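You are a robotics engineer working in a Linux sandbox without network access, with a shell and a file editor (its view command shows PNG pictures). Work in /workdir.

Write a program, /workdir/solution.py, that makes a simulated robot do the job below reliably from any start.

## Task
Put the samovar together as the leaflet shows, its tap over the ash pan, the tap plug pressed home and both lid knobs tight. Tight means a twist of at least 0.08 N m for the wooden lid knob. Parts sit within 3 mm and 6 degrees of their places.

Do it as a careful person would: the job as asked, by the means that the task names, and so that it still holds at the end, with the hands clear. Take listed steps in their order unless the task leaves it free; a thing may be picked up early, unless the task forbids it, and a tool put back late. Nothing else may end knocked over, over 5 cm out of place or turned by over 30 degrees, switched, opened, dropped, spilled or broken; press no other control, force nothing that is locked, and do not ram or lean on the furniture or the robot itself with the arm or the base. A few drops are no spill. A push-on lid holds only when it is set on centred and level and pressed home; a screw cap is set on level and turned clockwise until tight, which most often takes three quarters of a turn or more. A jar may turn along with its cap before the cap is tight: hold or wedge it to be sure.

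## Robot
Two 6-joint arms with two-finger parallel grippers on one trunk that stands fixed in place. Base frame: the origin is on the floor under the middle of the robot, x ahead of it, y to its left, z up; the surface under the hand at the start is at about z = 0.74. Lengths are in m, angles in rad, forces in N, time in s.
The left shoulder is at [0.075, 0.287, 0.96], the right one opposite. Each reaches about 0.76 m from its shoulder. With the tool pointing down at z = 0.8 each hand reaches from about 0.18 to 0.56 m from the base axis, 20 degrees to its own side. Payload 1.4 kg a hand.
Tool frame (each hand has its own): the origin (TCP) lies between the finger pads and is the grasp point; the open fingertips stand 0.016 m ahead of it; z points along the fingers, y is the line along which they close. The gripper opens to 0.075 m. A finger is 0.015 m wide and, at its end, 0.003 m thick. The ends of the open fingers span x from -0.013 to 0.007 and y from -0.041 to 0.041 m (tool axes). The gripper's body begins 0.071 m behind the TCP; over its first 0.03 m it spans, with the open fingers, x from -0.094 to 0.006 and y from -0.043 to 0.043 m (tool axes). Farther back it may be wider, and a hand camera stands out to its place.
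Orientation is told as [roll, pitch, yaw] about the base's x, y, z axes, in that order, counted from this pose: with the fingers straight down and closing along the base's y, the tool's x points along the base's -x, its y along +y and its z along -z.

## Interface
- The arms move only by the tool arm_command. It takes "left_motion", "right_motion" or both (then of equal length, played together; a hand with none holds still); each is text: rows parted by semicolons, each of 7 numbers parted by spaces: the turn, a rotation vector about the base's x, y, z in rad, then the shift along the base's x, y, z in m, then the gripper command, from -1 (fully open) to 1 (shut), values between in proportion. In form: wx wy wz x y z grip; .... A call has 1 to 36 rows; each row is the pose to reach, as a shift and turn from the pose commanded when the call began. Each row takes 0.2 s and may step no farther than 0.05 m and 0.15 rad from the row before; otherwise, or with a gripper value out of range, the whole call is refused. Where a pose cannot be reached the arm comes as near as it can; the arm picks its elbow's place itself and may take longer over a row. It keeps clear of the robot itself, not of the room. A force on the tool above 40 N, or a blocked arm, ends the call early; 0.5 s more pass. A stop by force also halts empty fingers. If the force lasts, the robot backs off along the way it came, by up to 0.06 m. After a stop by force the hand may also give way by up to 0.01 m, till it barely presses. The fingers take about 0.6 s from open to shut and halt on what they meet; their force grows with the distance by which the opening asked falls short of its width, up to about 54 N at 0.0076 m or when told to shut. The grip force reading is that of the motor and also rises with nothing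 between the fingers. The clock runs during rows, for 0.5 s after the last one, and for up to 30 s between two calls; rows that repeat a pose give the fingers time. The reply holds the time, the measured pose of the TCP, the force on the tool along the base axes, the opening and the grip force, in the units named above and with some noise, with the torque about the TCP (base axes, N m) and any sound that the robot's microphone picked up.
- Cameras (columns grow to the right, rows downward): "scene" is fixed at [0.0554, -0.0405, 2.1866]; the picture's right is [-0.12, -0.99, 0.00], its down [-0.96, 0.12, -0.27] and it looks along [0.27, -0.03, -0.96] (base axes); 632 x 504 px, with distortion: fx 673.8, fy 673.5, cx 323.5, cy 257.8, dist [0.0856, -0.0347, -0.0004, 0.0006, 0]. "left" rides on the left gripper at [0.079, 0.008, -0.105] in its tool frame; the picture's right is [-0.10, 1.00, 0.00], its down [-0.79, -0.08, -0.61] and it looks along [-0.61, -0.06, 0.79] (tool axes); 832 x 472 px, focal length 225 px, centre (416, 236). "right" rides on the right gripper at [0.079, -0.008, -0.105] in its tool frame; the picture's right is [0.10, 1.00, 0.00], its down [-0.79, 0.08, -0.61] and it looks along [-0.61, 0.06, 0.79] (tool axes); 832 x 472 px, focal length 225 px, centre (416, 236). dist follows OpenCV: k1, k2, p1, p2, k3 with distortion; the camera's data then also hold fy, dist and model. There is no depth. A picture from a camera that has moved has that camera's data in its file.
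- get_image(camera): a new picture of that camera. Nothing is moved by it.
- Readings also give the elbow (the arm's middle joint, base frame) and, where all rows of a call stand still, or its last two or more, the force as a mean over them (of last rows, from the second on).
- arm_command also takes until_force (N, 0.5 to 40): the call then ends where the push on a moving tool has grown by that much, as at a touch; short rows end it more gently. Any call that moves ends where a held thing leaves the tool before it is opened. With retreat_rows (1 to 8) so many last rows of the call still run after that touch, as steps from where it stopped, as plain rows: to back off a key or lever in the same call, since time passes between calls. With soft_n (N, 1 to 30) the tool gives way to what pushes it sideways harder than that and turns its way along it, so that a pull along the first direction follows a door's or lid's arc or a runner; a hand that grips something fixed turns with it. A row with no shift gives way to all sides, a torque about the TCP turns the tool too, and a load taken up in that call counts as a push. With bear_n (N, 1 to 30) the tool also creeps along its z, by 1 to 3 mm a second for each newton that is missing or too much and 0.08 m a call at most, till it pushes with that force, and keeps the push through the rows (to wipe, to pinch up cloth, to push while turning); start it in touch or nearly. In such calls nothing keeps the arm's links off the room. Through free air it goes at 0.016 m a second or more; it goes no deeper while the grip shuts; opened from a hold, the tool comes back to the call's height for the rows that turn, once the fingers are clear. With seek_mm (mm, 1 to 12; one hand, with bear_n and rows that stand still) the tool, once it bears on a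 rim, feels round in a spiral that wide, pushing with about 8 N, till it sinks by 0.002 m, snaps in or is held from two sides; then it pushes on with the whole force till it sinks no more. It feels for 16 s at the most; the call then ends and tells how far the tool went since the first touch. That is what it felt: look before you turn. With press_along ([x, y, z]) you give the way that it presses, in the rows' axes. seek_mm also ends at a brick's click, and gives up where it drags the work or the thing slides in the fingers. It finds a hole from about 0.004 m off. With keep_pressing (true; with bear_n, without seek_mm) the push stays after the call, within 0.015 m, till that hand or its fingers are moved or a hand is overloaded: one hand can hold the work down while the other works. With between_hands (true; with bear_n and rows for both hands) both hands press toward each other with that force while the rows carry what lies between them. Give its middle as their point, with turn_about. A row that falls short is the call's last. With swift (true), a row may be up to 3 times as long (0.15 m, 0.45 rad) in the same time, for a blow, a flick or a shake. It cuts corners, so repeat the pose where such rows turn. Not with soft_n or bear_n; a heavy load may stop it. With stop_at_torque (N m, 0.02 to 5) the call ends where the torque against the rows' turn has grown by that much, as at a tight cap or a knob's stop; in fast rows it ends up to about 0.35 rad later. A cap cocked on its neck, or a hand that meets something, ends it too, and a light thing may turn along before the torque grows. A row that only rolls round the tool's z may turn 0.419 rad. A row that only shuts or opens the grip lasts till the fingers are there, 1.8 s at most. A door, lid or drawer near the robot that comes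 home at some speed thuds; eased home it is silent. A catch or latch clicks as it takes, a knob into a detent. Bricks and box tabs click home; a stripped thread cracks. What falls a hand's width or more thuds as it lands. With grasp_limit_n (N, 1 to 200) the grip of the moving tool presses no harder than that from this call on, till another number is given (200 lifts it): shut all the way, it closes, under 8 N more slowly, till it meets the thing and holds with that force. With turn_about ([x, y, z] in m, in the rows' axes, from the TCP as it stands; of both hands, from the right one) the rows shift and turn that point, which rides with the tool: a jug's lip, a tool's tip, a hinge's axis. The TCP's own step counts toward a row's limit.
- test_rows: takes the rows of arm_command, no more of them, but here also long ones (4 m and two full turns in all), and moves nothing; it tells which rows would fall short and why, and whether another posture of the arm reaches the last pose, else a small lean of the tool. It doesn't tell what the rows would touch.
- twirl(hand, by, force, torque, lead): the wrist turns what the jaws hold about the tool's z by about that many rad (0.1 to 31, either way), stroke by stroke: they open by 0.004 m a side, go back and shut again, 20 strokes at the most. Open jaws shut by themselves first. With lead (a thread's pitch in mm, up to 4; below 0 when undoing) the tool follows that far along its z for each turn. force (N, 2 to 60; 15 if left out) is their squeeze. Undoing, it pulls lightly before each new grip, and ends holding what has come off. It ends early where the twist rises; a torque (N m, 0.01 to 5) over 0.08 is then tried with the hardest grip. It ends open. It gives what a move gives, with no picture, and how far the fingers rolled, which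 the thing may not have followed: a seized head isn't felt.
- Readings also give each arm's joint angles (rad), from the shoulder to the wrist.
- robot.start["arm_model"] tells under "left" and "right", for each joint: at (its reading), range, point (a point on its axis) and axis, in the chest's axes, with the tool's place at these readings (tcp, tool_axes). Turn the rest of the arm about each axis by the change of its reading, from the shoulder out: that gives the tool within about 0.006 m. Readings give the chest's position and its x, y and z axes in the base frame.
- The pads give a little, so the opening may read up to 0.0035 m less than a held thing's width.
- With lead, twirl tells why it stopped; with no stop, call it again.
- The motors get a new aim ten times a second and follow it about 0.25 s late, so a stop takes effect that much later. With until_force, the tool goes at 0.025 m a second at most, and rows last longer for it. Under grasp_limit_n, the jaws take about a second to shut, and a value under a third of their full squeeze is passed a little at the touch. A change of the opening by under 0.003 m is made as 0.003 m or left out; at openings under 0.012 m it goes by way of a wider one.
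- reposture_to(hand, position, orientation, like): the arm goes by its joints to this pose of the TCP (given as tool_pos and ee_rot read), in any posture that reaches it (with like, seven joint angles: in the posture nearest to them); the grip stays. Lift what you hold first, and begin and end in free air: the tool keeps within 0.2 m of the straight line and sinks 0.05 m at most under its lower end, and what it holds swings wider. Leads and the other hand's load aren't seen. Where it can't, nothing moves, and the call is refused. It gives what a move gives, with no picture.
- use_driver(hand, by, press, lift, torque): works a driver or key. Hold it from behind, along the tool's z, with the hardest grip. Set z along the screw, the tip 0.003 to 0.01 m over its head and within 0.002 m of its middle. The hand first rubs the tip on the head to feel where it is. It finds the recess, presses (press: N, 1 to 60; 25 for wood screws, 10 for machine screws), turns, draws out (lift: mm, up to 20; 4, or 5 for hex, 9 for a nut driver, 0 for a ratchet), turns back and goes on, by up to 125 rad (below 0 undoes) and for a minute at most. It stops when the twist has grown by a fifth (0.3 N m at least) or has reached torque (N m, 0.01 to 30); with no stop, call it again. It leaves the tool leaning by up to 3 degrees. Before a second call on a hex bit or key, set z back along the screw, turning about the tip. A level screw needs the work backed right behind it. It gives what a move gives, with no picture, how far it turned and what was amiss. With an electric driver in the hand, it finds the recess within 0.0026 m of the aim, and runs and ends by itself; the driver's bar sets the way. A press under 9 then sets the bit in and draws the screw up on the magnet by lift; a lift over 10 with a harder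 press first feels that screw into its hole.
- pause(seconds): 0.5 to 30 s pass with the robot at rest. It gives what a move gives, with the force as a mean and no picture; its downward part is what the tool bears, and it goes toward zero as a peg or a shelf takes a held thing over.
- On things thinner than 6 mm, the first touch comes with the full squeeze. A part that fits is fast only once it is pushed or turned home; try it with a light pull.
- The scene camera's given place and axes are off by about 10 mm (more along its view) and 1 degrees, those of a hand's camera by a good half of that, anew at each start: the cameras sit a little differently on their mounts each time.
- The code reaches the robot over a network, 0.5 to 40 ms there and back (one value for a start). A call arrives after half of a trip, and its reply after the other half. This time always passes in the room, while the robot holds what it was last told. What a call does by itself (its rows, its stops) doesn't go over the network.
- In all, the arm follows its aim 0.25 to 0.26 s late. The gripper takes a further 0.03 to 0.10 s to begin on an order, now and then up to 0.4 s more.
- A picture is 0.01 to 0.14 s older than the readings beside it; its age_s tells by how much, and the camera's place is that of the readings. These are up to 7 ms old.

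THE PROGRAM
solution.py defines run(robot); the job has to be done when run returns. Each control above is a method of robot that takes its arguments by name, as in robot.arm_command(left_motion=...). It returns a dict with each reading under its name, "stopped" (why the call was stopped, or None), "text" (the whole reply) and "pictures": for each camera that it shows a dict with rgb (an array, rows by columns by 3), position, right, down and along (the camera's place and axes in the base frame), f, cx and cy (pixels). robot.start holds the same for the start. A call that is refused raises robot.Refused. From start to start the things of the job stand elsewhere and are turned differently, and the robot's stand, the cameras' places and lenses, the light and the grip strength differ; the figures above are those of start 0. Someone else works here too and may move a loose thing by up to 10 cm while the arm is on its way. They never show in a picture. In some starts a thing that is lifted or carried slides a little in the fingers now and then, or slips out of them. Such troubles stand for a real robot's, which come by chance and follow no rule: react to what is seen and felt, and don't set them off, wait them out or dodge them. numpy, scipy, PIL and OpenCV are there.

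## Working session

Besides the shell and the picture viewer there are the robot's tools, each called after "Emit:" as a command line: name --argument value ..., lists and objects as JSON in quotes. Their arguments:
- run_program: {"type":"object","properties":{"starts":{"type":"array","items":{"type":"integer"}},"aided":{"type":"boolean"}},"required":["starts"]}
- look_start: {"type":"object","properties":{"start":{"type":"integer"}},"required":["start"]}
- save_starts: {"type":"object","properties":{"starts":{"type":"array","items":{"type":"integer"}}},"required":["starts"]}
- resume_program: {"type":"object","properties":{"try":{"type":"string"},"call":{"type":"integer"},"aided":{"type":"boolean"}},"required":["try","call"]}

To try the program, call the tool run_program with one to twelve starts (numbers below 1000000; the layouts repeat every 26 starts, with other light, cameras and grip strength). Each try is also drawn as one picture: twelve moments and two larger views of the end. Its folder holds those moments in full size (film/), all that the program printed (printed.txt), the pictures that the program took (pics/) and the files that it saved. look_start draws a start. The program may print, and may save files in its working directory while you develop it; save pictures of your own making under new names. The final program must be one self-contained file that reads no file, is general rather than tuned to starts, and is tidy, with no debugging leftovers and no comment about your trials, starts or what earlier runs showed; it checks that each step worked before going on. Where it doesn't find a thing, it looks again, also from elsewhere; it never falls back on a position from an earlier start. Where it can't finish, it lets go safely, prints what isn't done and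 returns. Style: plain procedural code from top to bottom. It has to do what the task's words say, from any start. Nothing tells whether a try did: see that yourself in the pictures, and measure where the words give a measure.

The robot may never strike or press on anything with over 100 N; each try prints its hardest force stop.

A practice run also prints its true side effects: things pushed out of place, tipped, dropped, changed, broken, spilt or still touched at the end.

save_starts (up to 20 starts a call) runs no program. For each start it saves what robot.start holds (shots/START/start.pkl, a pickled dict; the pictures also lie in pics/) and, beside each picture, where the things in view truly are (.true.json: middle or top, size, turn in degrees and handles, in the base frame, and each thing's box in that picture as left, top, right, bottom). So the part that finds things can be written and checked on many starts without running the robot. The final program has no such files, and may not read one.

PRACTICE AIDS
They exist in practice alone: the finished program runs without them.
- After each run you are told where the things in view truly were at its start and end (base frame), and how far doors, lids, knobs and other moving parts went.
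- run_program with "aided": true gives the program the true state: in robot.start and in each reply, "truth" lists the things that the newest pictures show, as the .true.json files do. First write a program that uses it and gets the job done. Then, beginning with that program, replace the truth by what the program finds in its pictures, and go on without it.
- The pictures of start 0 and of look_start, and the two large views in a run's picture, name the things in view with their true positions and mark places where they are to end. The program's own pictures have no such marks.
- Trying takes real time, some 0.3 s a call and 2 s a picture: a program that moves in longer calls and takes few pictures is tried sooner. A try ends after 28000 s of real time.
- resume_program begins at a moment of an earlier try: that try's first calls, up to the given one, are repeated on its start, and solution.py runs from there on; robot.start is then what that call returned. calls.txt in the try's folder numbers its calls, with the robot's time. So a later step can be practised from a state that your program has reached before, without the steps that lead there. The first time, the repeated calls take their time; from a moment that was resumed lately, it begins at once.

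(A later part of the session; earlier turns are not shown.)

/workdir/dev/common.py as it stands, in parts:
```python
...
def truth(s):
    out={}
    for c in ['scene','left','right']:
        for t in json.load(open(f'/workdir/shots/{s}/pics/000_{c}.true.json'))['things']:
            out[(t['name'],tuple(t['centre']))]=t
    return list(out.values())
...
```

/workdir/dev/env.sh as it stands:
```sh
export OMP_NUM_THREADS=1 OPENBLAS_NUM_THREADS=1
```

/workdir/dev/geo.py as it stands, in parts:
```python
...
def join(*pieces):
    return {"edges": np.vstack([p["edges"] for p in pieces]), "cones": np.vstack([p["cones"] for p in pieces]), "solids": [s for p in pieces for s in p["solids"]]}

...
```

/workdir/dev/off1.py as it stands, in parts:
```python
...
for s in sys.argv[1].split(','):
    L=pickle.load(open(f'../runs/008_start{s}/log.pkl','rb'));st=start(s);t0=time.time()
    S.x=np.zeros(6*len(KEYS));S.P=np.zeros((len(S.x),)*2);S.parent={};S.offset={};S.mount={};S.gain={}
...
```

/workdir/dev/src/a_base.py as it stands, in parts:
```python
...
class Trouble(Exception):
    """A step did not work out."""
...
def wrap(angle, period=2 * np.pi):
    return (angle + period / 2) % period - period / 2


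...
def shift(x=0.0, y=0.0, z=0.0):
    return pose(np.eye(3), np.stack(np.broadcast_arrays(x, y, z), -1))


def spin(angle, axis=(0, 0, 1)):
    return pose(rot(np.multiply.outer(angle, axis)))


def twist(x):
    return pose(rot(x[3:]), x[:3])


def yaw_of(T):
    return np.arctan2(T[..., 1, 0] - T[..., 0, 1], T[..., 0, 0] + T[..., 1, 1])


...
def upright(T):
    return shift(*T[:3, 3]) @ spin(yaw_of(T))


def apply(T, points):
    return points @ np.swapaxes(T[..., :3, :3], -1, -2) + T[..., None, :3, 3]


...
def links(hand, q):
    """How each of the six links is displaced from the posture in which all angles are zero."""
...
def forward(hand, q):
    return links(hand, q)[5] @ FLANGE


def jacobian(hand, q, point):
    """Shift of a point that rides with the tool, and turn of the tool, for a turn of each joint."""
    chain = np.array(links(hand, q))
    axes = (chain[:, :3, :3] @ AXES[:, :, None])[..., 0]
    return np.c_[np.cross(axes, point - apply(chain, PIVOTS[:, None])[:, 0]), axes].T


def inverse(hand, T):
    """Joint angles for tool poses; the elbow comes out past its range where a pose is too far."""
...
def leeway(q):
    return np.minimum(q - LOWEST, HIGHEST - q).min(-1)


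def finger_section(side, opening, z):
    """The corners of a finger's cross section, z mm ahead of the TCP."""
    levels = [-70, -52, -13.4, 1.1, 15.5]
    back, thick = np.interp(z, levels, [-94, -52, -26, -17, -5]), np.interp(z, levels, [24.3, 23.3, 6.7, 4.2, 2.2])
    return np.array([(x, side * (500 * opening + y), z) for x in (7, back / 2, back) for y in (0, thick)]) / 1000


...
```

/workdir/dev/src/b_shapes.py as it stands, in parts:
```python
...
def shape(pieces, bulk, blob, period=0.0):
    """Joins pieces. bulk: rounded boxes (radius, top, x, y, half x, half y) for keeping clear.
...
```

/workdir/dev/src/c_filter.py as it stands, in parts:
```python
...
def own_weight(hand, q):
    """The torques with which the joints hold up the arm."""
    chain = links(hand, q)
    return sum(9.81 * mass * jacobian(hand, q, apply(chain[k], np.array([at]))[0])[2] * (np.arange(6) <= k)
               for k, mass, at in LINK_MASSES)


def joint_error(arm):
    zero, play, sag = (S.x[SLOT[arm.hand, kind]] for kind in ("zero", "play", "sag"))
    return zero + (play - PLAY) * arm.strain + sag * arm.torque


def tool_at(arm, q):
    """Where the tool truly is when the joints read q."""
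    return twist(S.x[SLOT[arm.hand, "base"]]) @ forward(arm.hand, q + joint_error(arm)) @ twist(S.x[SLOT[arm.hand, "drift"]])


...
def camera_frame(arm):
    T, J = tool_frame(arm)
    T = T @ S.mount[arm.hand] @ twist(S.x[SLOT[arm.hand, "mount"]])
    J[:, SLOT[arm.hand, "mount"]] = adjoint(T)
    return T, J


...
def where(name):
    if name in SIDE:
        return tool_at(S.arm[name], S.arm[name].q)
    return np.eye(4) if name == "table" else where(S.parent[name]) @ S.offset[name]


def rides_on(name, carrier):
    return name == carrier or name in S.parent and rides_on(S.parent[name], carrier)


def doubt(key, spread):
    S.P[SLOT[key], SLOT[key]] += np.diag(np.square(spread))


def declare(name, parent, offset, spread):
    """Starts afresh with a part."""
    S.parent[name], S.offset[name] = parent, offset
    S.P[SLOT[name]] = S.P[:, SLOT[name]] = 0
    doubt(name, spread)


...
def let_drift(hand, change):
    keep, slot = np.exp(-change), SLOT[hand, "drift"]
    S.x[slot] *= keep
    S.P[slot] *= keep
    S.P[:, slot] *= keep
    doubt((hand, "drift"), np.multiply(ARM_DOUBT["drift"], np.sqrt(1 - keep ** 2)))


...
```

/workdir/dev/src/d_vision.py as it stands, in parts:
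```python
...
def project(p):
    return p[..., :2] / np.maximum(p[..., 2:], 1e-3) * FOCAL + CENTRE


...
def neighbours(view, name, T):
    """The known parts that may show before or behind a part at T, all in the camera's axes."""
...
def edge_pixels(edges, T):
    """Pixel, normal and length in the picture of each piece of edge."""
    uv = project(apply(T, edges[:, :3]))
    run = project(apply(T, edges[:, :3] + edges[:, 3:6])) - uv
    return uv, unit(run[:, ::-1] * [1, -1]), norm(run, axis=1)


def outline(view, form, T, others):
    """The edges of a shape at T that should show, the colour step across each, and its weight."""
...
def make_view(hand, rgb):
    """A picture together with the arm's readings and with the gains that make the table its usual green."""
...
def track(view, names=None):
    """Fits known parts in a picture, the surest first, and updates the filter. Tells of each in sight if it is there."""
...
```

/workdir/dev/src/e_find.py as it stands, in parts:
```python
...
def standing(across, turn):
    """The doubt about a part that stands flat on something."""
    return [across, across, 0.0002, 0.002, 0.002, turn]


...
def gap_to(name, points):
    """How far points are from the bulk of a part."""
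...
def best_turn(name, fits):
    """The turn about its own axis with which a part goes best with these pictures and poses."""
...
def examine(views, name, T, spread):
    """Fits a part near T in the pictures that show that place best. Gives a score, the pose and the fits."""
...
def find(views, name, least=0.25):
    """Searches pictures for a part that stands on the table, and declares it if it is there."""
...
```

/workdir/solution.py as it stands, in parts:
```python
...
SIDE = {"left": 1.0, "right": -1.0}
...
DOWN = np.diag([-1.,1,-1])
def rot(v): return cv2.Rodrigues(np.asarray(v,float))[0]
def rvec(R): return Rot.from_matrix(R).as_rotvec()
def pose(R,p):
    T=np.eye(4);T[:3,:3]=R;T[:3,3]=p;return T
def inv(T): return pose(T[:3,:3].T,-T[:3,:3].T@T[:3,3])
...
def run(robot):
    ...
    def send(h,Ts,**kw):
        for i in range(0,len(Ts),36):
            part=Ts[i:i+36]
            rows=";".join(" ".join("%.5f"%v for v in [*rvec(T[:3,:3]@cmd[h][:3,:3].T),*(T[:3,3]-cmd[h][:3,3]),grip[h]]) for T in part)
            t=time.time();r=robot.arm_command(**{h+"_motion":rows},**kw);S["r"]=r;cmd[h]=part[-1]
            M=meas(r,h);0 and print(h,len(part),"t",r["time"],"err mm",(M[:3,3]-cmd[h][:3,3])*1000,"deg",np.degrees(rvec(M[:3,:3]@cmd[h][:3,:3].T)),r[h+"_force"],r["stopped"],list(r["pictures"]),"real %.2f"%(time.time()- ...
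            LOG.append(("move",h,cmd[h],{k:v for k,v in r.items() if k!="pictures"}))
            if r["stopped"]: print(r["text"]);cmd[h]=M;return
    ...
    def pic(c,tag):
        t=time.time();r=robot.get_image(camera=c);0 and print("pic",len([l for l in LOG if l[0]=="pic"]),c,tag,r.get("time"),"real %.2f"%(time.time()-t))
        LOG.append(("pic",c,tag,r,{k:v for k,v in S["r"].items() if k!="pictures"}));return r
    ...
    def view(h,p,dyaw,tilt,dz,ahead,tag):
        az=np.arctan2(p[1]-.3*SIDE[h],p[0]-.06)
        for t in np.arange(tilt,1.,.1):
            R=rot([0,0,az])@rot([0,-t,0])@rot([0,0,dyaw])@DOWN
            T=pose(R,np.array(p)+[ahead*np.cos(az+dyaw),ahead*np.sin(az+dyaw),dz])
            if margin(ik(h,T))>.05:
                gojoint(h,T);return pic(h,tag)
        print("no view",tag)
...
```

```bash
cd /workdir/dev/src; cat > f_motion.py <<'E'
# ---------------------------------------------------------------- driving the soft joints

STIFFNESS = np.array([80, 80, 80, 10, 10, 10])
FRICTION = np.array([.5, .5, .55, .2, .19, .19])
FRICTION_SHARE = np.array([.18, .18, .13, .05, .05, .05])
SCATTER = np.array([.0015, .002, .002, .002, .002, .002])
OPEN = 0.075


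def read_pose(reply, hand):
    return pose(Rotation.from_euler("xyz", reply[hand + "_ee_rot"]).as_matrix(), reply[hand + "_tool_pos"]) @ DOWN


def read_arm(reply, hand):
    side = SIDE[hand]
    q = (np.delete(reply[hand + "_joint angles"], 2) - [0, 0, np.pi / 2, 0, np.pi / 2, 0]) * [-side, 1, 1, 1, -side, -side]
    load = load_torque(hand, q) * S.drive[hand].lag[12] * S.drive[hand].carry
    strain = (inverse(hand, S.drive[hand].aim) - q - load / STIFFNESS) / [.005, .02, .012, .015, .015, .015]
    return SimpleNamespace(hand=hand, q=q, opening=reply[hand + "_gripper_width"],
                           strain=np.clip(strain, -1, 1), torque=own_weight(hand, q) + load)


def take_in(reply, hand):
    """Takes over the readings after a move."""
    before, S.arm[hand] = S.arm[hand], read_arm(reply, hand)
    let_drift(hand, 0.02 + norm(S.arm[hand].q - before.q) / 0.6 + norm(S.arm[hand].torque - before.torque) / 5)


def held_by(hand):
    return next((name for name, parent in S.parent.items() if parent == hand), None)


def load_torque(hand, q):
    """The torques that hold up each kilogram of what is in the hand."""
    name = held_by(hand)
    if name is None:
        return np.zeros(6)
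    return 9.81 * jacobian(hand, q, apply(forward(hand, q) @ S.offset[name], SHAPES[name].middle)[0])[2]


def friction_lag(hand, torque):
    return (FRICTION + FRICTION_SHARE * np.abs(torque)) / STIFFNESS + S.drive[hand].lag[6:12]


def send(hand, aims, **options):
    """Plays joint aims as rows."""
    drive = S.drive[hand]
    poses, last = [], inverse(hand, drive.aim)
    for aim in np.clip(aims, LOWEST, HIGHEST):
        step = inv(forward(hand, last)) @ forward(hand, aim)
        count = int(max(norm(step[:3, 3]) / 0.046, norm(rvec(step)) / 0.14)) + 1
        poses.extend(forward(hand, np.linspace(last, aim, count + 1)[1:]))
        last = aim
    for first in range(0, len(poses), 36):
        batch = np.array(poses[first:first + 36])
        rows = np.c_[rvec(batch @ inv(drive.aim)), (batch - drive.aim)[:, :3, 3], np.full(len(batch), 1 - 2 * drive.opening / OPEN)]
        text = "; ".join(" ".join(f"{value:.6f}" for value in row) for row in rows)
        reply = S.robot.arm_command(**{hand + "_motion": text}, **options)
        drive.aim = read_pose(reply, hand) if reply["stopped"] else batch[-1]
        take_in(reply, hand)
        if reply["stopped"]:
            drive.lag_doubt[:6, :6] += 0.02 ** 2 * np.eye(6)
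            raise Trouble(f"the {hand} arm stopped: {reply['stopped']}")


def follow(hand, path, carry=None, push=(0, 0, 0), free=True):
    """Takes the joints through a path of readings, one a row, each led by its friction and its load.

    carry: the share of a held part's weight to bear. push: a force to apply. Both may go row by row.
    A move through free air teaches each joint's bias and friction, and the mass in the hand.
    """
    drive, last = S.drive[hand], S.arm[hand].q
    way, run = 0.6 * S.arm[hand].strain, np.zeros(6)
    distance = norm(path[-1] - last)
    aims = []
    for q, share, force in zip(path, np.broadcast_to(drive.carry if carry is None else carry, len(path)),
                               np.broadcast_to(push, (len(path), 3))):
        moving = np.abs(q - last) > 1e-6
        run = np.where(moving & (run * (q - last) < 0), 0, run) + q - last
        way, last, drive.carry = np.where(moving, np.sign(run), way), q, share
        per_kilo = share * load_torque(hand, q)
        load = drive.lag[12] * per_kilo + force @ jacobian(hand, q, forward(hand, q)[:3, 3])[:3]
        friction = friction_lag(hand, own_weight(hand, q) + load)
        aims.append(q + drive.lag[:6] + way * friction + load / STIFFNESS)
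    send(hand, aims)
    miss = last - S.arm[hand].q
    note("follow", hand, len(path), (miss * 1000).round(), way.round(1), drive.lag[12])  # DEV
    drive.lag_doubt += np.diag([1] * 12 + [0]) * (0.0004 ** 2 + 0.002 ** 2 * min(distance, 1))
    if free:
        slid = np.abs(run) > 0.55 * friction
        H = np.c_[np.eye(6), np.diag(way), per_kilo / STIFFNESS][slid]
        gain = drive.lag_doubt @ H.T @ inv(H @ drive.lag_doubt @ H.T + np.diag(SCATTER[slid] * (1 + min(5 * distance, 1))) ** 2)
        drive.lag += gain @ miss[slid]
        drive.lag_doubt -= gain @ H @ drive.lag_doubt


def glide(corners, pace):
    """Rows along a line through these postures, at about pace rad a row, eased in and out."""
    corners = np.array(corners)
    lengths = np.r_[0, np.cumsum(np.abs(np.diff(corners, axis=0) * [1.3, 1.3, 1.3, 1, 1, .9]).max(1) + 1e-9)]
    count = int(lengths[-1] / pace) + 3
    speeds = np.minimum(np.minimum(np.arange(count) + 1, np.arange(count, 0, -1) - 0.5), 2.5)
    along = np.cumsum(speeds) / speeds.sum() * lengths[-1]
    return np.array([np.interp(along, lengths, joint) for joint in corners.T]).T


def set_grip(hand, opening, **options):
    S.drive[hand].opening = min(opening, OPEN)
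    send(hand, [inverse(hand, S.drive[hand].aim)] * 2, **options)


def steer(hand, now, wanted, slack, easy=np.zeros(6)):
    """Brings a pose that rides with the tool nearer to the wanted one. False if it is near enough.

    slack: the error to put up with along and about each axis; easy: a joint move that may be off too.
    Only the joints that are worth it move. They stick, so each takes a run-up for a short step.
    """
    arm = S.arm[hand]
    J = jacobian(hand, arm.q + joint_error(arm), now[:3, 3])
    scale = inv(np.linalg.cholesky(np.diag(np.square(slack)) + np.outer(J @ easy, J @ easy)))
    error, J = scale @ np.r_[(wanted - now)[:3, 3], rvec(wanted @ inv(now))], scale @ J
    note("steer", hand, (wanted - now)[:3, 3] * 1000, np.degrees(rvec(wanted @ inv(now))), norm(error))  # DEV
    if norm(error) < 1:
        return False
    options = []
    for used in np.array(list(product((0, 1), repeat=6)))[1:]:
        step = np.linalg.solve((J * used).T @ (J * used) + 30 * np.eye(6), (J * used).T @ error)
        step = used * (np.clip(arm.q + step, LOWEST + 0.025, HIGHEST - 0.025) - arm.q)
        options.append((norm(error - J @ step) ** 2 + 0.5 * norm(J * used * SCATTER) ** 2 + 0.02 * used.sum(), step))
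    step = min(options, key=lambda option: option[0])[1]
    run_up = 0.65 * friction_lag(hand, arm.torque) + 0.002
    way = np.where(np.arange(6) == 1, 1, np.sign(step))
    start = np.where((step != 0) & (np.abs(step) < run_up), step - way * run_up, 0)
    start = np.sign(start) * np.maximum(np.abs(start), 0.8 * run_up)
    follow(hand, [*[arm.q + start] * (2 if start.any() else 0), *glide([arm.q + start, arm.q + step], 0.02), arm.q + step])
    return True


# ---------------------------------------------------------------- keeping clear

# Balls (mm) that cover the hand and its camera in the tool's axes, and the arm's links.
HAND_BALLS = np.array([*[(x, y, -79, 16) for x in (-80, -55, -30, -6) for y in (-29, 0, 29)],
                       *[(-44, 0, z, 33) for z in (-105, -135, -165, -195)],
                       (87, 0, -115, 27), (10, 0, -118, 12), (40, 0, -118, 12)]) / 1000
LINK_BALLS = {2: np.array([(80, 0, 1224, 50), *[(x, 0, 1284, 40) for x in (130, 180, 230, 280, 325)]]) / 1000,
              3: np.array([(399, 0, 1350, 42), (350, 0, 1320, 35)]) / 1000}


def arm_balls(hand, q, opening, levels=(15.5, 9, 1, -7, -15, -25, -35, -45, -53, -62, -70)):
    """Middles and radii of balls that cover an arm in these postures."""
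    chain = twist(S.x[SLOT[hand, "base"]]) @ links(hand, q + joint_error(S.arm[hand]))
    fingers = np.vstack([finger_section(side, opening, z) for side in (-1, 1) for z in levels])
    groups = [(chain[5] @ FLANGE, np.r_[np.pad(fingers, ((0, 0), (0, 1))), HAND_BALLS])]
    groups += [(chain[k], balls) for k, balls in LINK_BALLS.items()]
    return np.concatenate([apply(T, b[:, :3]) for T, b in groups], -2), np.concatenate([b[:, 3] for _, b in groups])


def room_around(points, radii, names):
    """The least gap between each set of balls and these parts."""
    gaps = np.full(points.shape[:-1], 0.05)
    for name in names:
        near = norm(points - apply(where(name), SHAPES[name].middle), axis=-1) - radii < SHAPES[name].radius + 0.05
        gaps[near] = np.minimum(gaps[near], gap_to(name, points[near]) - np.broadcast_to(radii, near.shape)[near])
    return gaps.min(-1)


def clearance(hand, q, opening, close=()):
    """The least gap round an arm and its load in each posture. The things in close may come 5 mm nearer."""
    points, radii = arm_balls(hand, q, opening)
    for name in S.parent:
        if rides_on(name, hand):
            load = apply(tool_at(S.arm[hand], q) @ inv(where(hand)) @ where(name), SHAPES[name].points)
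            points, radii = np.concatenate([points, load], -2), np.r_[radii, np.zeros(load.shape[-2])]
    other = S.arm[OTHER[hand]]
    other_points, other_radii = arm_balls(other.hand, other.q, other.opening, (10, -25, -60))
    squares = (points ** 2).sum(-1)[..., None] + (other_points ** 2).sum(1) - 2 * points @ other_points.T
    standing_parts = [name for name in S.parent if not rides_on(name, hand)]
    return np.min([
        (points[..., 2] - radii).min(-1) - TABLE + 0.005 * ("table" in close),
        (np.maximum(points[..., 0] - 0.135, points[..., 2] - 0.885) - radii).min(-1),  # the robot's own shelf
        (np.sqrt(np.abs(squares)) - radii[:, None] - other_radii).min((-1, -2)) - 0.03,
        room_around(points, radii, [name for name in standing_parts if name not in close]),
        room_around(points, radii, [name for name in standing_parts if name in close]) + 0.005], 0)


def route(hand, goal):
    """Postures that lead to the goal clear of everything, with the hand's slant kept."""
    start, opening = S.arm[hand].q, max(S.arm[hand].opening, S.drive[hand].opening)
    end_gaps = clearance(hand, np.array([start, goal]), opening)
    dice = np.random.default_rng(0)
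    share = np.sort(np.clip(dice.uniform(-0.7, 0.6, (1500, 2)) * [1, -1] + [0, 1], 0, 1))
    detours = np.array([[0, -1, 0, 1, 0, 0], [0, 0, -1, 1, 0, 0], [1, 0, 0, 0, 0, 0], [0, 0, 0, -0.2 if held_by(hand) else -1, 0, 0]])
    sizes = dice.uniform([0, -0.7, -0.4, 0], [1, 0.6, 0.4, 0.6], (1500, 2, 4)) * dice.uniform(0.15, 1, (1500, 1, 1))
    vias = np.clip(start + share[..., None] * (goal - start) + sizes @ detours, LOWEST + 0.04, HIGHEST - 0.04)
    routes = [np.array([start, goal])] + [np.array([start, *via, goal]) for via in vias]
    routes.sort(key=lambda corners: norm(np.diff(corners[:, :4], axis=0), axis=1).sum())
    for wanted in 0.028, 0.012:
        for corners in routes:
            q = glide(corners, 0.05)
            need = np.minimum(wanted, (end_gaps - 0.003 + 0.08 * norm((q[:, None] - [start, goal])[..., :3], axis=2)).min(1))
            if all((clearance(hand, q[k], opening) >= need[k]).all() for k in (slice(1, None, 5), slice(None))):
                return corners
    raise Trouble(f"the {hand} arm has no free way")


def travel(hand, goal):
    if np.abs(goal - S.arm[hand].q).max() > 0.03:
        follow(hand, glide(route(hand, goal), 0.085 if held_by(hand) else 0.12))


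def tool_pose(hand, bearing, reach, z, heading, slant):
    """A tool pose seen from the arm's own base; angles count outward."""
    side = SIDE[hand]
    return (shift(.06, .3 * side) @ spin(side * bearing) @ shift(reach, 0, z)
            @ spin(side * heading) @ spin(-slant, (0, 1, 0)) @ DOWN)


def park(hand):
    travel(hand, inverse(hand, tool_pose(hand, 0.95, 0.25, 0.99, 0, 0.15)))


E
cat > g_survey.py <<'E'
# ---------------------------------------------------------------- looking round

SURVEY = [(-.7, .27, 1.0, .7, 0), (-.6, .42, 1.0, .3, .3), (-.15, .47, 1.0, -.3, .55), (.2, .42, 1.0, -.1, .4),
          (.3, .33, 1.0, -1.3, .2), (.2, .25, 1.04, -.2, .3)]
LANDMARKS = ["lid", "grate", "block", "teapot", "firebox", "cap"]


def picture(hand):
    return make_view(hand, S.robot.get_image(camera=hand)["pictures"][hand]["rgb"])


def sweep(hand):
    """Pictures of the table from all over one arm's side."""
    park(OTHER[hand])
    S.drive[hand].opening = OPEN
    views = []
    for stop in SURVEY:
        travel(hand, inverse(hand, tool_pose(hand, *stop)))
        views.append(picture(hand))
        track(views[-1])
        for name in LANDMARKS:
            if name not in S.parent and find(views[-1:], name, 0.45):
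                doubt(name, standing(0.03, 0))
                track(views[-1], [name])
    return views


def survey():
    """Calibrates both arms on the plainest parts, then finds all parts."""
    first = min(SIDE, key=lambda hand: abs(where(hand)[1, 3]))
    views = sweep(first) + sweep(OTHER[first])
    S.parent.clear()
    for name in SHAPES:
        if name != "plug":
            find(views, name)
    if "block" in S.parent:
        T = upright(where("block")) @ shift(z=0.004)
        fits = examine(views, "block", upright(where("block")), standing(0.003, 0.001))[2]
        declare("block", "table", T @ shift(z=-0.004), standing(0.004, 0.001))
        turn = best_turn("plug", [(view, U @ shift(z=0.004)) for view, U in fits])
        declare("plug", "block", shift(z=0.004) @ spin(turn), [.0004, .0004, .0003, .015, .015, .2])
    S.views = views  # DEV


E
cat > z_run.py <<'E'
def begin(robot):
    S.robot = robot
    S.x, S.P = np.zeros(6 * len(KEYS)), np.zeros((6 * len(KEYS), 6 * len(KEYS)))
    S.parent, S.offset, S.mount, S.gain, S.drive, S.arm = {}, {}, {}, {}, {}, {}
    for hand in SIDE:
        for kind, spread in ARM_DOUBT.items():
            doubt((hand, kind), spread)
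        S.drive[hand] = SimpleNamespace(aim=read_pose(robot.start, hand), opening=OPEN, carry=0.0,
                                        lag=np.zeros(13), lag_doubt=0.003 ** 2 * np.eye(13))
        S.arm[hand] = read_arm(robot.start, hand)
    for hand in SIDE:
        make_view(hand, robot.start["pictures"][hand]["rgb"])


def run(robot):
    begin(robot)
    survey()
    compare()  # DEV
E
cd ..; cat > harness.py <<'E'


# ======== development harness
import pickle, os, time, sys, glob, traceback
np.set_printoptions(precision=1, suppress=True, linewidth=200, formatter={'float': lambda x: '%.1f' % x})
cv2.setNumThreads(1)
DEV = SimpleNamespace(out=None, n=0, t=0, truth={}, log=[], cpu=time.process_time())
TRUE_NAMES = {'samovar firebox': 'firebox', 'ash pan': 'pan', 'fire grate': 'grate', 'brass boiler': 'boiler', 'boiler lid': 'lid', 'teapot crown': 'crown', 'enamel teapot': 'teapot', 'tea strainer': 'strainer', 'enamel teapot lid': 'cap', 'tap plug': 'plug', 'wooden lid knob': 'knob', 'key block': 'block'}
def note(*a):
    DEV.out.write('%d %.0f ' % (DEV.n, DEV.t) + ' '.join('%.2f' % x if isinstance(x, (float, np.floating)) else str(x) for x in a) + '\n'); DEV.out.flush()
def true_pose(t):
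    n = TRUE_NAMES[t['name']]
    return shift(*t['centre'][:2], t['foot_top_z'][0]) @ spin(np.radians(t['yaw'])) @ shift(*{'boiler': [0, .026, 0], 'teapot': [.0007, 0, 0]}.get(n, [0, 0, 0]))
def keep_truth(r):
    new = {}
    for t in r.get('truth') or []:
        if t['name'] in TRUE_NAMES: new.setdefault(TRUE_NAMES[t['name']], []).append(t)
    if len(new.get('knob', [])) == 1 and 'knob' in DEV.truth:
        far = max(DEV.truth['knob'], key=lambda t: norm(np.subtract(t['centre'], new['knob'][0]['centre'])))
        if norm(np.subtract(far['centre'], new['knob'][0]['centre'])) > .02: new['knob'].append(far)
    DEV.truth.update(new); DEV.fresh = new
def true_of(name):
    return min(DEV.truth[name.split()[0]], key=lambda t: norm((true_pose(t) - where(name))[:3, 3]))
def compare():
    E = {n: np.r_[(where(n) - true_pose(true_of(n)))[:2, 3] * 1000, np.degrees(wrap(yaw_of(where(n)) - yaw_of(true_pose(true_of(n))), SHAPES[n].period or 1e-9))] for n in S.parent if n.split()[0] in DEV.truth}
    A = np.array([[[1, 0, -where(n)[1, 3]], [0, 1, where(n)[0, 3]]] for n in E]); b = np.array([e[:2] for e in E.values()]); w = np.ones(len(E))
    for _ in range(20):
        x = np.linalg.lstsq((A * w[:, None, None]).reshape(-1, 3), (b * w[:, None]).ravel(), rcond=None)[0]; r = norm(b - A @ x, axis=1); w = 1 / np.sqrt(1 + r * r / 4)
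    s = 'gauge %s median %.1f ' % (x, np.median(r)) + ' '.join('%s(%.0fmm %.0fdeg)' % (n, d, E[n][2]) for n, d in zip(E, r) if d > 4 or abs(E[n][2]) > 5) + ' missing %s' % [n for n in SHAPES if n not in S.parent]
    note('compare', s); print(s)
def versus(name, parent):
    if name.split()[0] in DEV.truth and parent in DEV.truth:
        a, b = inv(true_pose(true_of(parent))) @ true_pose(true_of(name)), inv(where(parent)) @ where(name)
        if not SHAPES[parent].period: a = spin(yaw_of(true_pose(true_of(parent))) - yaw_of(where(parent))) @ a
        note('versus', name, 'true', a[:3, 3] * 1000, 'yaw %.0f tilt %.0f' % (np.degrees(yaw_of(a)), true_of(name)['tilt']), 'mine', b[:3, 3] * 1000, np.degrees(rvec(b)))
class Spy:
    def __init__(s, robot):
        s.r = robot; s.start = robot.start; s.Refused = robot.Refused; keep_truth(robot.start)
        s.f = open('log.pkl', 'wb'); pickle.dump(dict(robot.start), s.f)
    def __getattr__(s, k):
        def call(**kw):
            DEV.n += 1
            try: r = getattr(s.r, k)(**kw)
            except s.Refused as e:
                note('REFUSED', k, e); pickle.dump((k, kw, str(e)), s.f); raise
            DEV.t = r.get('time', DEV.t); DEV.last = r
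            if k == 'get_image': keep_truth(r)
            elif r['stopped'] or k != 'arm_command' or any('sound' in x or 'hear' in x for x in r): note('REPLY', k, r['stopped'], [l for l in r['text'].split('\n') if not l.startswith(('left_', 'right_', 'chest', 'time'))])
            pickle.dump((k, kw, {**r, 'pictures': {c: {**p, 'rgb': cv2.imencode('.png', p['rgb'], [cv2.IMWRITE_PNG_COMPRESSION, 1])[1]} for c, p in r['pictures'].items()}}), s.f); s.f.flush()
            return r
        return call
plain_run = run
def run(robot):
    DEV.out = open('notes.txt', 'w')
    try: plain_run(Spy(robot))
    except Exception: print(traceback.format_exc()[-900:]); note(traceback.format_exc())
    print('calls', DEV.n, 'time', DEV.t, 'cpu %.0f' % (time.process_time() - DEV.cpu))
E
cat > build.py <<'E'
import sys,glob,shutil,time,os
src=''.join(open(f).read() for f in sorted(glob.glob('/workdir/dev/src/[a-z]_*.py')))
if 'final' in sys.argv: src=''.join(l for l in src.splitlines(True) if '# DEV' not in l)
else:
    src+=open('/workdir/dev/harness.py').read()
    for f in sys.argv[1:]: src+=open(f).read()
    os.makedirs('/workdir/dev/old',exist_ok=True);keep='/workdir/dev/old/%d.py'%time.time();open(keep,'w').write(src)
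    src+=f"spied_run = run\ndef run(robot):\n    open('source.txt', 'w').write({keep!r}); spied_run(robot)\n"
compile(src,'solution.py','exec');open('/workdir/solution.py','w').write(src);print(len(src.splitlines()),'lines')
E
cat > rp.py <<'E'
"""replay: exec(open('rp.py').read()); replay(run, stop=call number, cur=True for the current sources)"""
import glob,pickle,io,sys
class Halt(BaseException): pass
def load(run=None):
    exec(open(open(run+'/source.txt').read()).read() if run else ''.join(open(f).read() for f in sorted(glob.glob('/workdir/dev/src/[a-z]_*.py')))+open('/workdir/dev/harness.py').read(),globals())
def rdir(run): return sorted(glob.glob('/workdir/runs/'+run.replace('_','_start')))[-1]
def entries(run):
    f=open(rdir(run)+'/log.pkl','rb')
    while True:
        try: yield pickle.load(f)
        except EOFError: return
class Fake:
    class Refused(Exception): pass
    def __init__(s,run,stop): s.it=entries(run);s.start=next(s.it);s.stop=stop;keep_truth(s.start)
    def __getattr__(s,k):
        def call(**kw):
            if DEV.n>=s.stop: raise Halt
            DEV.n+=1;k0,kw0,r=next(s.it,(None,)*3)
            if k0!=k or kw0.get('camera')!=kw.get('camera') or set(kw0)!=set(kw): print('diverged at',DEV.n,k0,k);raise Halt
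            if isinstance(r,str): raise s.Refused(r)
            for p in r['pictures'].values(): p['rgb']=cv2.imdecode(p['rgb'],1);DEV.rgb=p['rgb'];DEV.cam=kw.get('camera')
            DEV.t=r.get('time',DEV.t);DEV.last=r
            if k=='get_image': keep_truth(r)
            return r
        return call
def replay(run,stop=1e9,cur=False,hook=None):
    load(None if cur else rdir(run));DEV.out=open('/tmp/notes.txt','w')
    if hook: hook()
    try: plain_run(Fake(run,stop))
    except Halt: pass
def drawn(view,name=None,half=None,size=480,lines=True,label=''):
    rgb=(255*(np.clip(view.fine,0,255)/255)**.7).astype('u1');W=inv(camera_frame(view.arm)[0])
    if name:
        p=apply(W@where(name),SHAPES[name].middle)[0];c=project(p);half=half or FOCAL*SHAPES[name].radius/norm(p)*1.7+15;s=size/2/half;dim=(size,size)
    else: c=CENTRE;s=1;dim=(832,472)
    o=(np.array(dim)-1)/2;im=cv2.warpAffine(rgb,np.c_[np.eye(2)*s,o-s*c],dim,flags=cv2.INTER_CUBIC)
    for n in S.parent if lines else ():
        T=W@where(n)
        for u in (edge_pixels(outline(view,SHAPES[n],T,neighbours(view,n,T))[0],T)[0]-c)*s+o: cv2.circle(im,tuple(np.round(u).astype(int).tolist()),int(s>2.5),(255,0,0) if n==name or not name else (0,255,255),-1)
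    im=im[::-1,::-1].copy();cv2.putText(im,str(label),(4,18),0,.6,(255,255,0),2);return im
from common import mosaic,plot
E
. env.sh; python build.py; cat > sim0.py <<'E'
exec(open('rp.py').read());load();DEV.out=sys.stdout
from common import start
class R:
    def __init__(s,n): s.start=start(n);s.r=dict(s.start);s.aim={h:read_pose(s.start,h) for h in SIDE};s.rows=0
    def arm_command(s,**kw):
        for h in SIDE:
            if h+'_motion' in kw:
                rows=np.array([r.split() for r in kw[h+'_motion'].split(';')],float);s.rows+=len(rows);r=rows[-1];s.aim[h]=pose(rot(r[:3])@s.aim[h][:3,:3],s.aim[h][:3,3]+r[3:6]);d=SIDE[h]
                s.r[h+'_joint angles']=np.insert(inverse(h,s.aim[h])*[-d,1,1,1,-d,-d]+[0,0,np.pi/2,0,np.pi/2,0],2,0)
        return s.r
note=lambda *a:0
for n in range(0,26,3):
    r=R(n);t=time.time();begin(r);first=min(SIDE,key=lambda hand:abs(where(hand)[1,3]))
    for h in first,OTHER[first]:
        park(OTHER[h])
        for stop in SURVEY: q=inverse(h,tool_pose(h,*stop));assert leeway(q)>.03 and np.allclose(forward(h,q),tool_pose(h,*stop),atol=1e-6);travel(h,q)
    print(n,r.rows,time.time()-t)
E
python sim0.py
```

```text
1092 lines
0 136 0.4922032356262207
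3 141 0.527921199798584
6 142 0.5186514854431152
9 144 0.4849381446838379
12 144 0.5084068775177002
15 145 0.5108757019042969
18 144 0.5009727478027344
21 144 0.422976016998291
24 140 0.4206812381744385
```

Emit:
run_program --starts '[0,1,3,4,5,6,7,8]' --aided true

```text
start 0: the program ran to its end; ended at 37 s after 26 calls; force stops 0; side effects: none; picture: runs/009_start0/film.png
truly, at the start (base frame, m): samovar firebox middle [0.51, -0.035, 0.768], turned -98.0 degrees; ash pan middle [0.306, -0.049, 0.752], turned -87.0 degrees; fire grate middle [0.363, 0.367, 0.75], turned -149.0 degrees; brass boiler middle [0.623, 0.202, 0.826], turned -94.0 degrees; boiler lid middle [0.538, -0.219, 0.751], turned 94.0 degrees; teapot crown middle [0.321, -0.151, 0.759], turned -98.0 degrees; enamel teapot middle [0.459, -0.499, 0.778], turned -99.0 degrees; tea strainer middle [0.274, -0.442, 0.756], turned 140.0 degrees; enamel teapot lid middle [0.407, -0.291, 0.754], turned -91.0 degrees; tap plug middle [0.392, 0.201, 0.769], turned -119.0 degrees; wooden lid knob middle [0.29, 0.215, 0.751], turned 28.0 degrees; wooden lid knob middle [0.307, 0.093, 0.751], turned 18.0 degrees; key block middle [0.392, 0.201, 0.748], turned -119.0 degrees
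truly, at the end (base frame, m): samovar firebox middle [0.51, -0.035, 0.768], turned -98.0 degrees; ash pan middle [0.306, -0.049, 0.752], turned -87.0 degrees; fire grate middle [0.363, 0.367, 0.75], turned -149.0 degrees; brass boiler middle [0.623, 0.202, 0.826], turned -94.0 degrees; boiler lid middle [0.538, -0.219, 0.751], turned 94.0 degrees; teapot crown middle [0.321, -0.151, 0.759], turned -98.0 degrees; enamel teapot middle [0.459, -0.499, 0.778], turned -99.0 degrees; tea strainer middle [0.274, -0.442, 0.756], turned 140.0 degrees; enamel teapot lid middle [0.407, -0.291, 0.754], turned -91.0 degrees; tap plug middle [0.392, 0.201, 0.769], turned -119.0 degrees; wooden lid knob middle [0.29, 0.215, 0.751], turned 28.0 degrees; wooden lid knob middle [0.307, 0.093, 0.751], turned 18.0 degrees; key block middle [0.392, 0.201, 0.748], turned -119.0 degrees
gauge [-4.2 1.3 1.8] median 2.5 lid(4mm 1deg) teapot(6mm 0deg) missing []
calls 26 time 37.4 cpu 15

start 1: the program ran to its end; ended at 39 s after 26 calls; force stops 0; side effects: none; picture: runs/009_start1/film.png
truly, at the start (base frame, m): samovar firebox middle [0.598, 0.042, 0.768], turned -175.0 degrees; ash pan middle [0.353, 0.145, 0.752], turned -134.0 degrees; fire grate middle [0.526, 0.382, 0.75], turned -101.0 degrees; brass boiler middle [0.7, 0.339, 0.826], turned 97.0 degrees; boiler lid middle [0.547, -0.202, 0.751], turned 87.0 degrees; teapot crown middle [0.396, 0.0, 0.759], turned 160.0 degrees; enamel teapot middle [0.509, -0.436, 0.778], turned 2.0 degrees; tea strainer middle [0.337, -0.113, 0.756], turned 120.0 degrees; enamel teapot lid middle [0.364, -0.377, 0.754], turned 68.0 degrees; tap plug middle [0.54, 0.283, 0.769], turned -67.0 degrees; wooden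 lid knob middle [0.283, 0.035, 0.751], turned 171.0 degrees; wooden lid knob middle [0.304, 0.361, 0.751], turned -118.0 degrees; key block middle [0.54, 0.283, 0.748], turned -67.0 degrees
truly, at the end (base frame, m): samovar firebox middle [0.598, 0.042, 0.768], turned -175.0 degrees; ash pan middle [0.353, 0.145, 0.752], turned -134.0 degrees; fire grate middle [0.526, 0.382, 0.75], turned -101.0 degrees; brass boiler middle [0.7, 0.339, 0.826], turned 97.0 degrees; boiler lid middle [0.547, -0.202, 0.751], turned 87.0 degrees; teapot crown middle [0.396, 0.0, 0.759], turned 160.0 degrees; enamel teapot middle [0.509, -0.436, 0.778], turned 2.0 degrees; tea strainer middle [0.337, -0.113, 0.756], turned 120.0 degrees; enamel teapot lid middle [0.364, -0.377, 0.754], turned 68.0 degrees; tap plug middle [0.54, 0.283, 0.769], turned -67.0 degrees; wooden lid knob middle [0.283, 0.035, 0.751], turned 171.0 degrees; wooden lid knob middle [0.304, 0.361, 0.751], turned -118.0 degrees; key block middle [0.54, 0.283, 0.748], turned -67.0 degrees
gauge [-2.5 -1.6 -1.3] median 1.3 teapot(5mm 0deg) missing []
calls 26 time 39.1 cpu 16

start 3: the program ran to its end; ended at 38 s after 26 calls; force stops 0; side effects: none; picture: runs/009_start3/film.png
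truly, at the start (base frame, m): samovar firebox middle [0.518, 0.07, 0.768], turned 13.0 degrees; ash pan middle [0.3, 0.165, 0.752], turned 140.0 degrees; fire grate middle [0.541, 0.557, 0.75], turned 77.0 degrees; brass boiler middle [0.503, 0.281, 0.826], turned -100.0 degrees; boiler lid middle [0.581, -0.164, 0.751], turned 179.0 degrees; teapot crown middle [0.372, -0.011, 0.759], turned 65.0 degrees; enamel teapot middle [0.497, -0.358, 0.778], turned 46.0 degrees; tea strainer middle [0.381, -0.211, 0.756], turned 111.0 degrees; enamel teapot lid middle [0.278, -0.018, 0.754], turned 96.0 degrees; tap plug middle [0.492, 0.432, 0.769], turned -80.0 degrees; wooden lid knob middle [0.398, 0.525, 0.751], turned 59.0 degrees; wooden lid knob middle [0.327, 0.288, 0.751], turned 150.0 degrees; key block middle [0.492, 0.432, 0.748], turned -80.0 degrees
truly, at the end (base frame, m): samovar firebox middle [0.518, 0.07, 0.768], turned 13.0 degrees; ash pan middle [0.3, 0.165, 0.752], turned 140.0 degrees; fire grate middle [0.541, 0.557, 0.75], turned 77.0 degrees; brass boiler middle [0.503, 0.281, 0.826], turned -100.0 degrees; boiler lid middle [0.581, -0.164, 0.751], turned 179.0 degrees; teapot crown middle [0.372, -0.011, 0.759], turned 65.0 degrees; enamel teapot middle [0.497, -0.358, 0.778], turned 46.0 degrees; tea strainer middle [0.381, -0.211, 0.756], turned 111.0 degrees; enamel teapot lid middle [0.278, -0.018, 0.754], turned 96.0 degrees; tap plug middle [0.492, 0.432, 0.769], turned -80.0 degrees; wooden lid knob middle [0.398, 0.525, 0.751], turned 59.0 degrees; wooden lid knob middle [0.327, 0.288, 0.751], turned 150.0 degrees; key block middle [0.492, 0.432, 0.748], turned -80.0 degrees
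gauge [-7.5 1.1 -5.4] median 1.8  missing []
calls 26 time 37.6 cpu 15

start 4: the program ran to its end; ended at 39 s after 26 calls; force stops 0; side effects: none; picture: runs/009_start4/film.png
truly, at the start (base frame, m): samovar firebox middle [0.523, -0.111, 0.768], turned -103.0 degrees; ash pan middle [0.295, 0.153, 0.752], turned -145.0 degrees; fire grate middle [0.406, 0.384, 0.75], turned 119.0 degrees; brass boiler middle [0.564, 0.145, 0.826], turned -80.0 degrees; boiler lid middle [0.515, -0.306, 0.751], turned -8.0 degrees; teapot crown middle [0.374, 0.009, 0.759], turned -12.0 degrees; enamel teapot middle [0.522, -0.473, 0.778], turned 163.0 degrees; tea strainer middle [0.323, -0.195, 0.756], turned -143.0 degrees; enamel teapot lid middle [0.331, -0.449, 0.754], turned 76.0 degrees; tap plug middle [0.342, 0.277, 0.769], turned -108.0 degrees; wooden lid knob middle [0.261, -0.087, 0.751], turned 115.0 degrees; wooden lid knob middle [0.283, 0.008, 0.751], turned -71.0 degrees; key block middle [0.342, 0.277, 0.748], turned -108.0 degrees
truly, at the end (base frame, m): samovar firebox middle [0.523, -0.111, 0.768], turned -103.0 degrees; ash pan middle [0.295, 0.153, 0.752], turned -145.0 degrees; fire grate middle [0.406, 0.384, 0.75], turned 119.0 degrees; brass boiler middle [0.564, 0.145, 0.826], turned -80.0 degrees; boiler lid middle [0.515, -0.306, 0.751], turned -8.0 degrees; teapot crown middle [0.374, 0.009, 0.759], turned -12.0 degrees; enamel teapot middle [0.522, -0.473, 0.778], turned 163.0 degrees; tea strainer middle [0.323, -0.195, 0.756], turned -143.0 degrees; enamel teapot lid middle [0.331, -0.449, 0.754], turned 76.0 degrees; tap plug middle [0.342, 0.277, 0.769], turned -108.0 degrees; wooden lid knob middle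 [0.261, -0.087, 0.751], turned 115.0 degrees; wooden lid knob middle [0.283, 0.008, 0.751], turned -71.0 degrees; key block middle [0.342, 0.277, 0.748], turned -108.0 degrees
gauge [-12.6 -0.0 -20.9] median 2.6 teapot(6mm -1deg) missing []
calls 26 time 38.5 cpu 17

start 5: the program ran to its end; ended at 38 s after 26 calls; force stops 0; side effects: none; picture: runs/009_start5/film.png
truly, at the start (base frame, m): samovar firebox middle [0.513, 0.044, 0.768], turned 4.0 degrees; ash pan middle [0.387, 0.243, 0.752], turned 141.0 degrees; fire grate middle [0.579, 0.508, 0.75], turned 32.0 degrees; brass boiler middle [0.625, 0.283, 0.826], turned -20.0 degrees; boiler lid middle [0.487, -0.173, 0.751], turned -27.0 degrees; teapot crown middle [0.318, -0.079, 0.759], turned 167.0 degrees; enamel teapot middle [0.541, -0.392, 0.778], turned 162.0 degrees; tea strainer middle [0.345, -0.286, 0.756], turned 180.0 degrees; enamel teapot lid middle [0.303, -0.204, 0.754], turned 145.0 degrees; tap plug middle [0.407, 0.417, 0.769], turned -101.0 degrees; wooden lid knob middle [0.333, 0.394, 0.751], turned -47.0 degrees; wooden lid knob middle [0.283, 0.317, 0.751], turned -56.0 degrees; key block middle [0.407, 0.417, 0.748], turned -101.0 degrees
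truly, at the end (base frame, m): samovar firebox middle [0.513, 0.044, 0.768], turned 4.0 degrees; ash pan middle [0.387, 0.243, 0.752], turned 141.0 degrees; fire grate middle [0.579, 0.508, 0.75], turned 32.0 degrees; brass boiler middle [0.625, 0.283, 0.826], turned -20.0 degrees; boiler lid middle [0.487, -0.173, 0.751], turned -27.0 degrees; teapot crown middle [0.318, -0.079, 0.759], turned 167.0 degrees; enamel teapot middle [0.541, -0.392, 0.778], turned 162.0 degrees; tea strainer middle [0.345, -0.286, 0.756], turned 180.0 degrees; enamel teapot lid middle [0.303, -0.204, 0.754], turned 145.0 degrees; tap plug middle [0.407, 0.417, 0.769], turned -101.0 degrees; wooden lid knob middle [0.333, 0.394, 0.751], turned -47.0 degrees; wooden lid knob middle [0.283, 0.317, 0.751], turned -56.0 degrees; key block middle [0.407, 0.417, 0.748], turned -101.0 degrees
gauge [-10.3 -0.4 -1.2] median 2.8 teapot(7mm 0deg) strainer(4mm 0deg) missing []
calls 26 time 38.4 cpu 16

start 6: the program ran to its end; ended at 38 s after 26 calls; force stops 0; side effects: none; picture: runs/009_start6/film.png
truly, at the start (base frame, m): samovar firebox middle [0.558, 0.023, 0.768], turned 146.0 degrees; ash pan middle [0.287, 0.085, 0.752], turned 66.0 degrees; fire grate middle [0.614, 0.444, 0.75], turned -129.0 degrees; brass boiler middle [0.579, 0.27, 0.826], turned -78.0 degrees; boiler lid middle [0.54, -0.167, 0.751], turned 180.0 degrees; teapot crown middle [0.36, 0.24, 0.759], turned 175.0 degrees; enamel teapot middle [0.45, -0.414, 0.778], turned 135.0 degrees; tea strainer middle [0.324, -0.245, 0.756], turned 8.0 degrees; enamel teapot lid middle [0.361, -0.135, 0.754], turned 140.0 degrees; tap plug middle [0.328, 0.324, 0.769], turned -63.0 degrees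; wooden lid knob middle [0.424, 0.12, 0.751], turned -65.0 degrees; wooden lid knob middle [0.49, 0.542, 0.751], turned -125.0 degrees; key block middle [0.328, 0.324, 0.748], turned -63.0 degrees
truly, at the end (base frame, m): samovar firebox middle [0.558, 0.023, 0.768], turned 146.0 degrees; ash pan middle [0.287, 0.085, 0.752], turned 66.0 degrees; fire grate middle [0.614, 0.444, 0.75], turned -129.0 degrees; brass boiler middle [0.579, 0.27, 0.826], turned -78.0 degrees; boiler lid middle [0.54, -0.167, 0.751], turned 180.0 degrees; teapot crown middle [0.36, 0.24, 0.759], turned 175.0 degrees; enamel teapot middle [0.45, -0.414, 0.778], turned 135.0 degrees; tea strainer middle [0.324, -0.245, 0.756], turned 8.0 degrees; enamel teapot lid middle [0.361, -0.135, 0.754], turned 140.0 degrees; tap plug middle [0.328, 0.324, 0.769], turned -63.0 degrees; wooden lid knob middle [0.424, 0.12, 0.751], turned -65.0 degrees; wooden lid knob middle [0.49, 0.542, 0.751], turned -125.0 degrees; key block middle [0.328, 0.324, 0.748], turned -63.0 degrees
gauge [-1.7 1.1 8.1] median 1.5 teapot(5mm -0deg) missing []
calls 26 time 38.0 cpu 15

start 7: the program ran to its end; ended at 39 s after 26 calls; force stops 0; side effects: none; picture: runs/009_start7/film.png
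truly, at the start (base frame, m): samovar firebox middle [0.549, 0.105, 0.768], turned -169.0 degrees; ash pan middle [0.407, 0.059, 0.752], turned 8.0 degrees; fire grate middle [0.308, 0.482, 0.75], turned -8.0 degrees; brass boiler middle [0.551, 0.311, 0.826], turned -94.0 degrees; boiler lid middle [0.607, -0.119, 0.751], turned -171.0 degrees; teapot crown middle [0.378, -0.075, 0.759], turned 78.0 degrees; enamel teapot middle [0.623, -0.329, 0.778], turned -64.0 degrees; tea strainer middle [0.36, -0.237, 0.756], turned 102.0 degrees; enamel teapot lid middle [0.491, -0.282, 0.754], turned 88.0 degrees; tap plug middle [0.37, 0.37, 0.769], turned -61.0 degrees; wooden lid knob middle [0.364, 0.21, 0.751], turned 159.0 degrees; wooden lid knob middle [0.326, 0.139, 0.751], turned -94.0 degrees; key block middle [0.37, 0.37, 0.748], turned -61.0 degrees
truly, at the end (base frame, m): samovar firebox middle [0.549, 0.105, 0.768], turned -169.0 degrees; ash pan middle [0.407, 0.059, 0.752], turned 8.0 degrees; fire grate middle [0.308, 0.482, 0.75], turned -8.0 degrees; brass boiler middle [0.551, 0.311, 0.826], turned -94.0 degrees; boiler lid middle [0.607, -0.119, 0.751], turned -171.0 degrees; teapot crown middle [0.378, -0.075, 0.759], turned 78.0 degrees; enamel teapot middle [0.623, -0.329, 0.778], turned -64.0 degrees; tea strainer middle [0.36, -0.237, 0.756], turned 102.0 degrees; enamel teapot lid middle [0.491, -0.282, 0.754], turned 88.0 degrees; tap plug middle [0.37, 0.37, 0.769], turned -61.0 degrees; wooden lid knob middle [0.364, 0.21, 0.751], turned 159.0 degrees; wooden lid knob middle [0.326, 0.139, 0.751], turned -94.0 degrees; key block middle [0.37, 0.37, 0.748], turned -61.0 degrees
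gauge [-7.3 0.4 6.5] median 1.8 strainer(5mm -0deg) missing []
calls 26 time 38.9 cpu 18

start 8: the program ran to its end; ended at 39 s after 26 calls; force stops 0; side effects: none; picture: runs/009_start8/film.png
truly, at the start (base frame, m): samovar firebox middle [0.546, 0.022, 0.768], turned 90.0 degrees; ash pan middle [0.295, 0.208, 0.752], turned -98.0 degrees; fire grate middle [0.515, 0.441, 0.75], turned -101.0 degrees; brass boiler middle [0.497, 0.231, 0.826], turned -85.0 degrees; boiler lid middle [0.529, -0.152, 0.751], turned 95.0 degrees; teapot crown middle [0.261, -0.256, 0.759], turned -77.0 degrees; enamel teapot middle [0.452, -0.387, 0.778], turned -61.0 degrees; tea strainer middle [0.399, -0.034, 0.756], turned 105.0 degrees; enamel teapot lid middle [0.403, -0.144, 0.754], turned 10.0 degrees; tap plug middle [0.382, 0.411, 0.769], turned -119.0 degrees; wooden lid knob middle [0.237, 0.123, 0.751], turned 80.0 degrees; wooden lid knob middle [0.255, 0.306, 0.751], turned -127.0 degrees; key block middle [0.382, 0.411, 0.748], turned -119.0 degrees
truly, at the end (base frame, m): samovar firebox middle [0.546, 0.022, 0.768], turned 90.0 degrees; ash pan middle [0.295, 0.208, 0.752], turned -98.0 degrees; fire grate middle [0.515, 0.441, 0.75], turned -101.0 degrees; brass boiler middle [0.497, 0.231, 0.826], turned -85.0 degrees; boiler lid middle [0.529, -0.152, 0.751], turned 95.0 degrees; teapot crown middle [0.261, -0.256, 0.759], turned -77.0 degrees; enamel teapot middle [0.452, -0.387, 0.778], turned -61.0 degrees; tea strainer middle [0.399, -0.034, 0.756], turned 105.0 degrees; enamel teapot lid middle [0.403, -0.144, 0.754], turned 10.0 degrees; tap plug middle [0.382, 0.411, 0.769], turned -119.0 degrees; wooden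 lid knob middle [0.237, 0.123, 0.751], turned 80.0 degrees; wooden lid knob middle [0.255, 0.306, 0.751], turned -127.0 degrees; key block middle [0.382, 0.411, 0.748], turned -119.0 degrees
gauge [-16.1 1.1 0.0] median 1.2 firebox(1mm -180deg) teapot(8mm 0deg) missing []
calls 26 time 39.4 cpu 16
```

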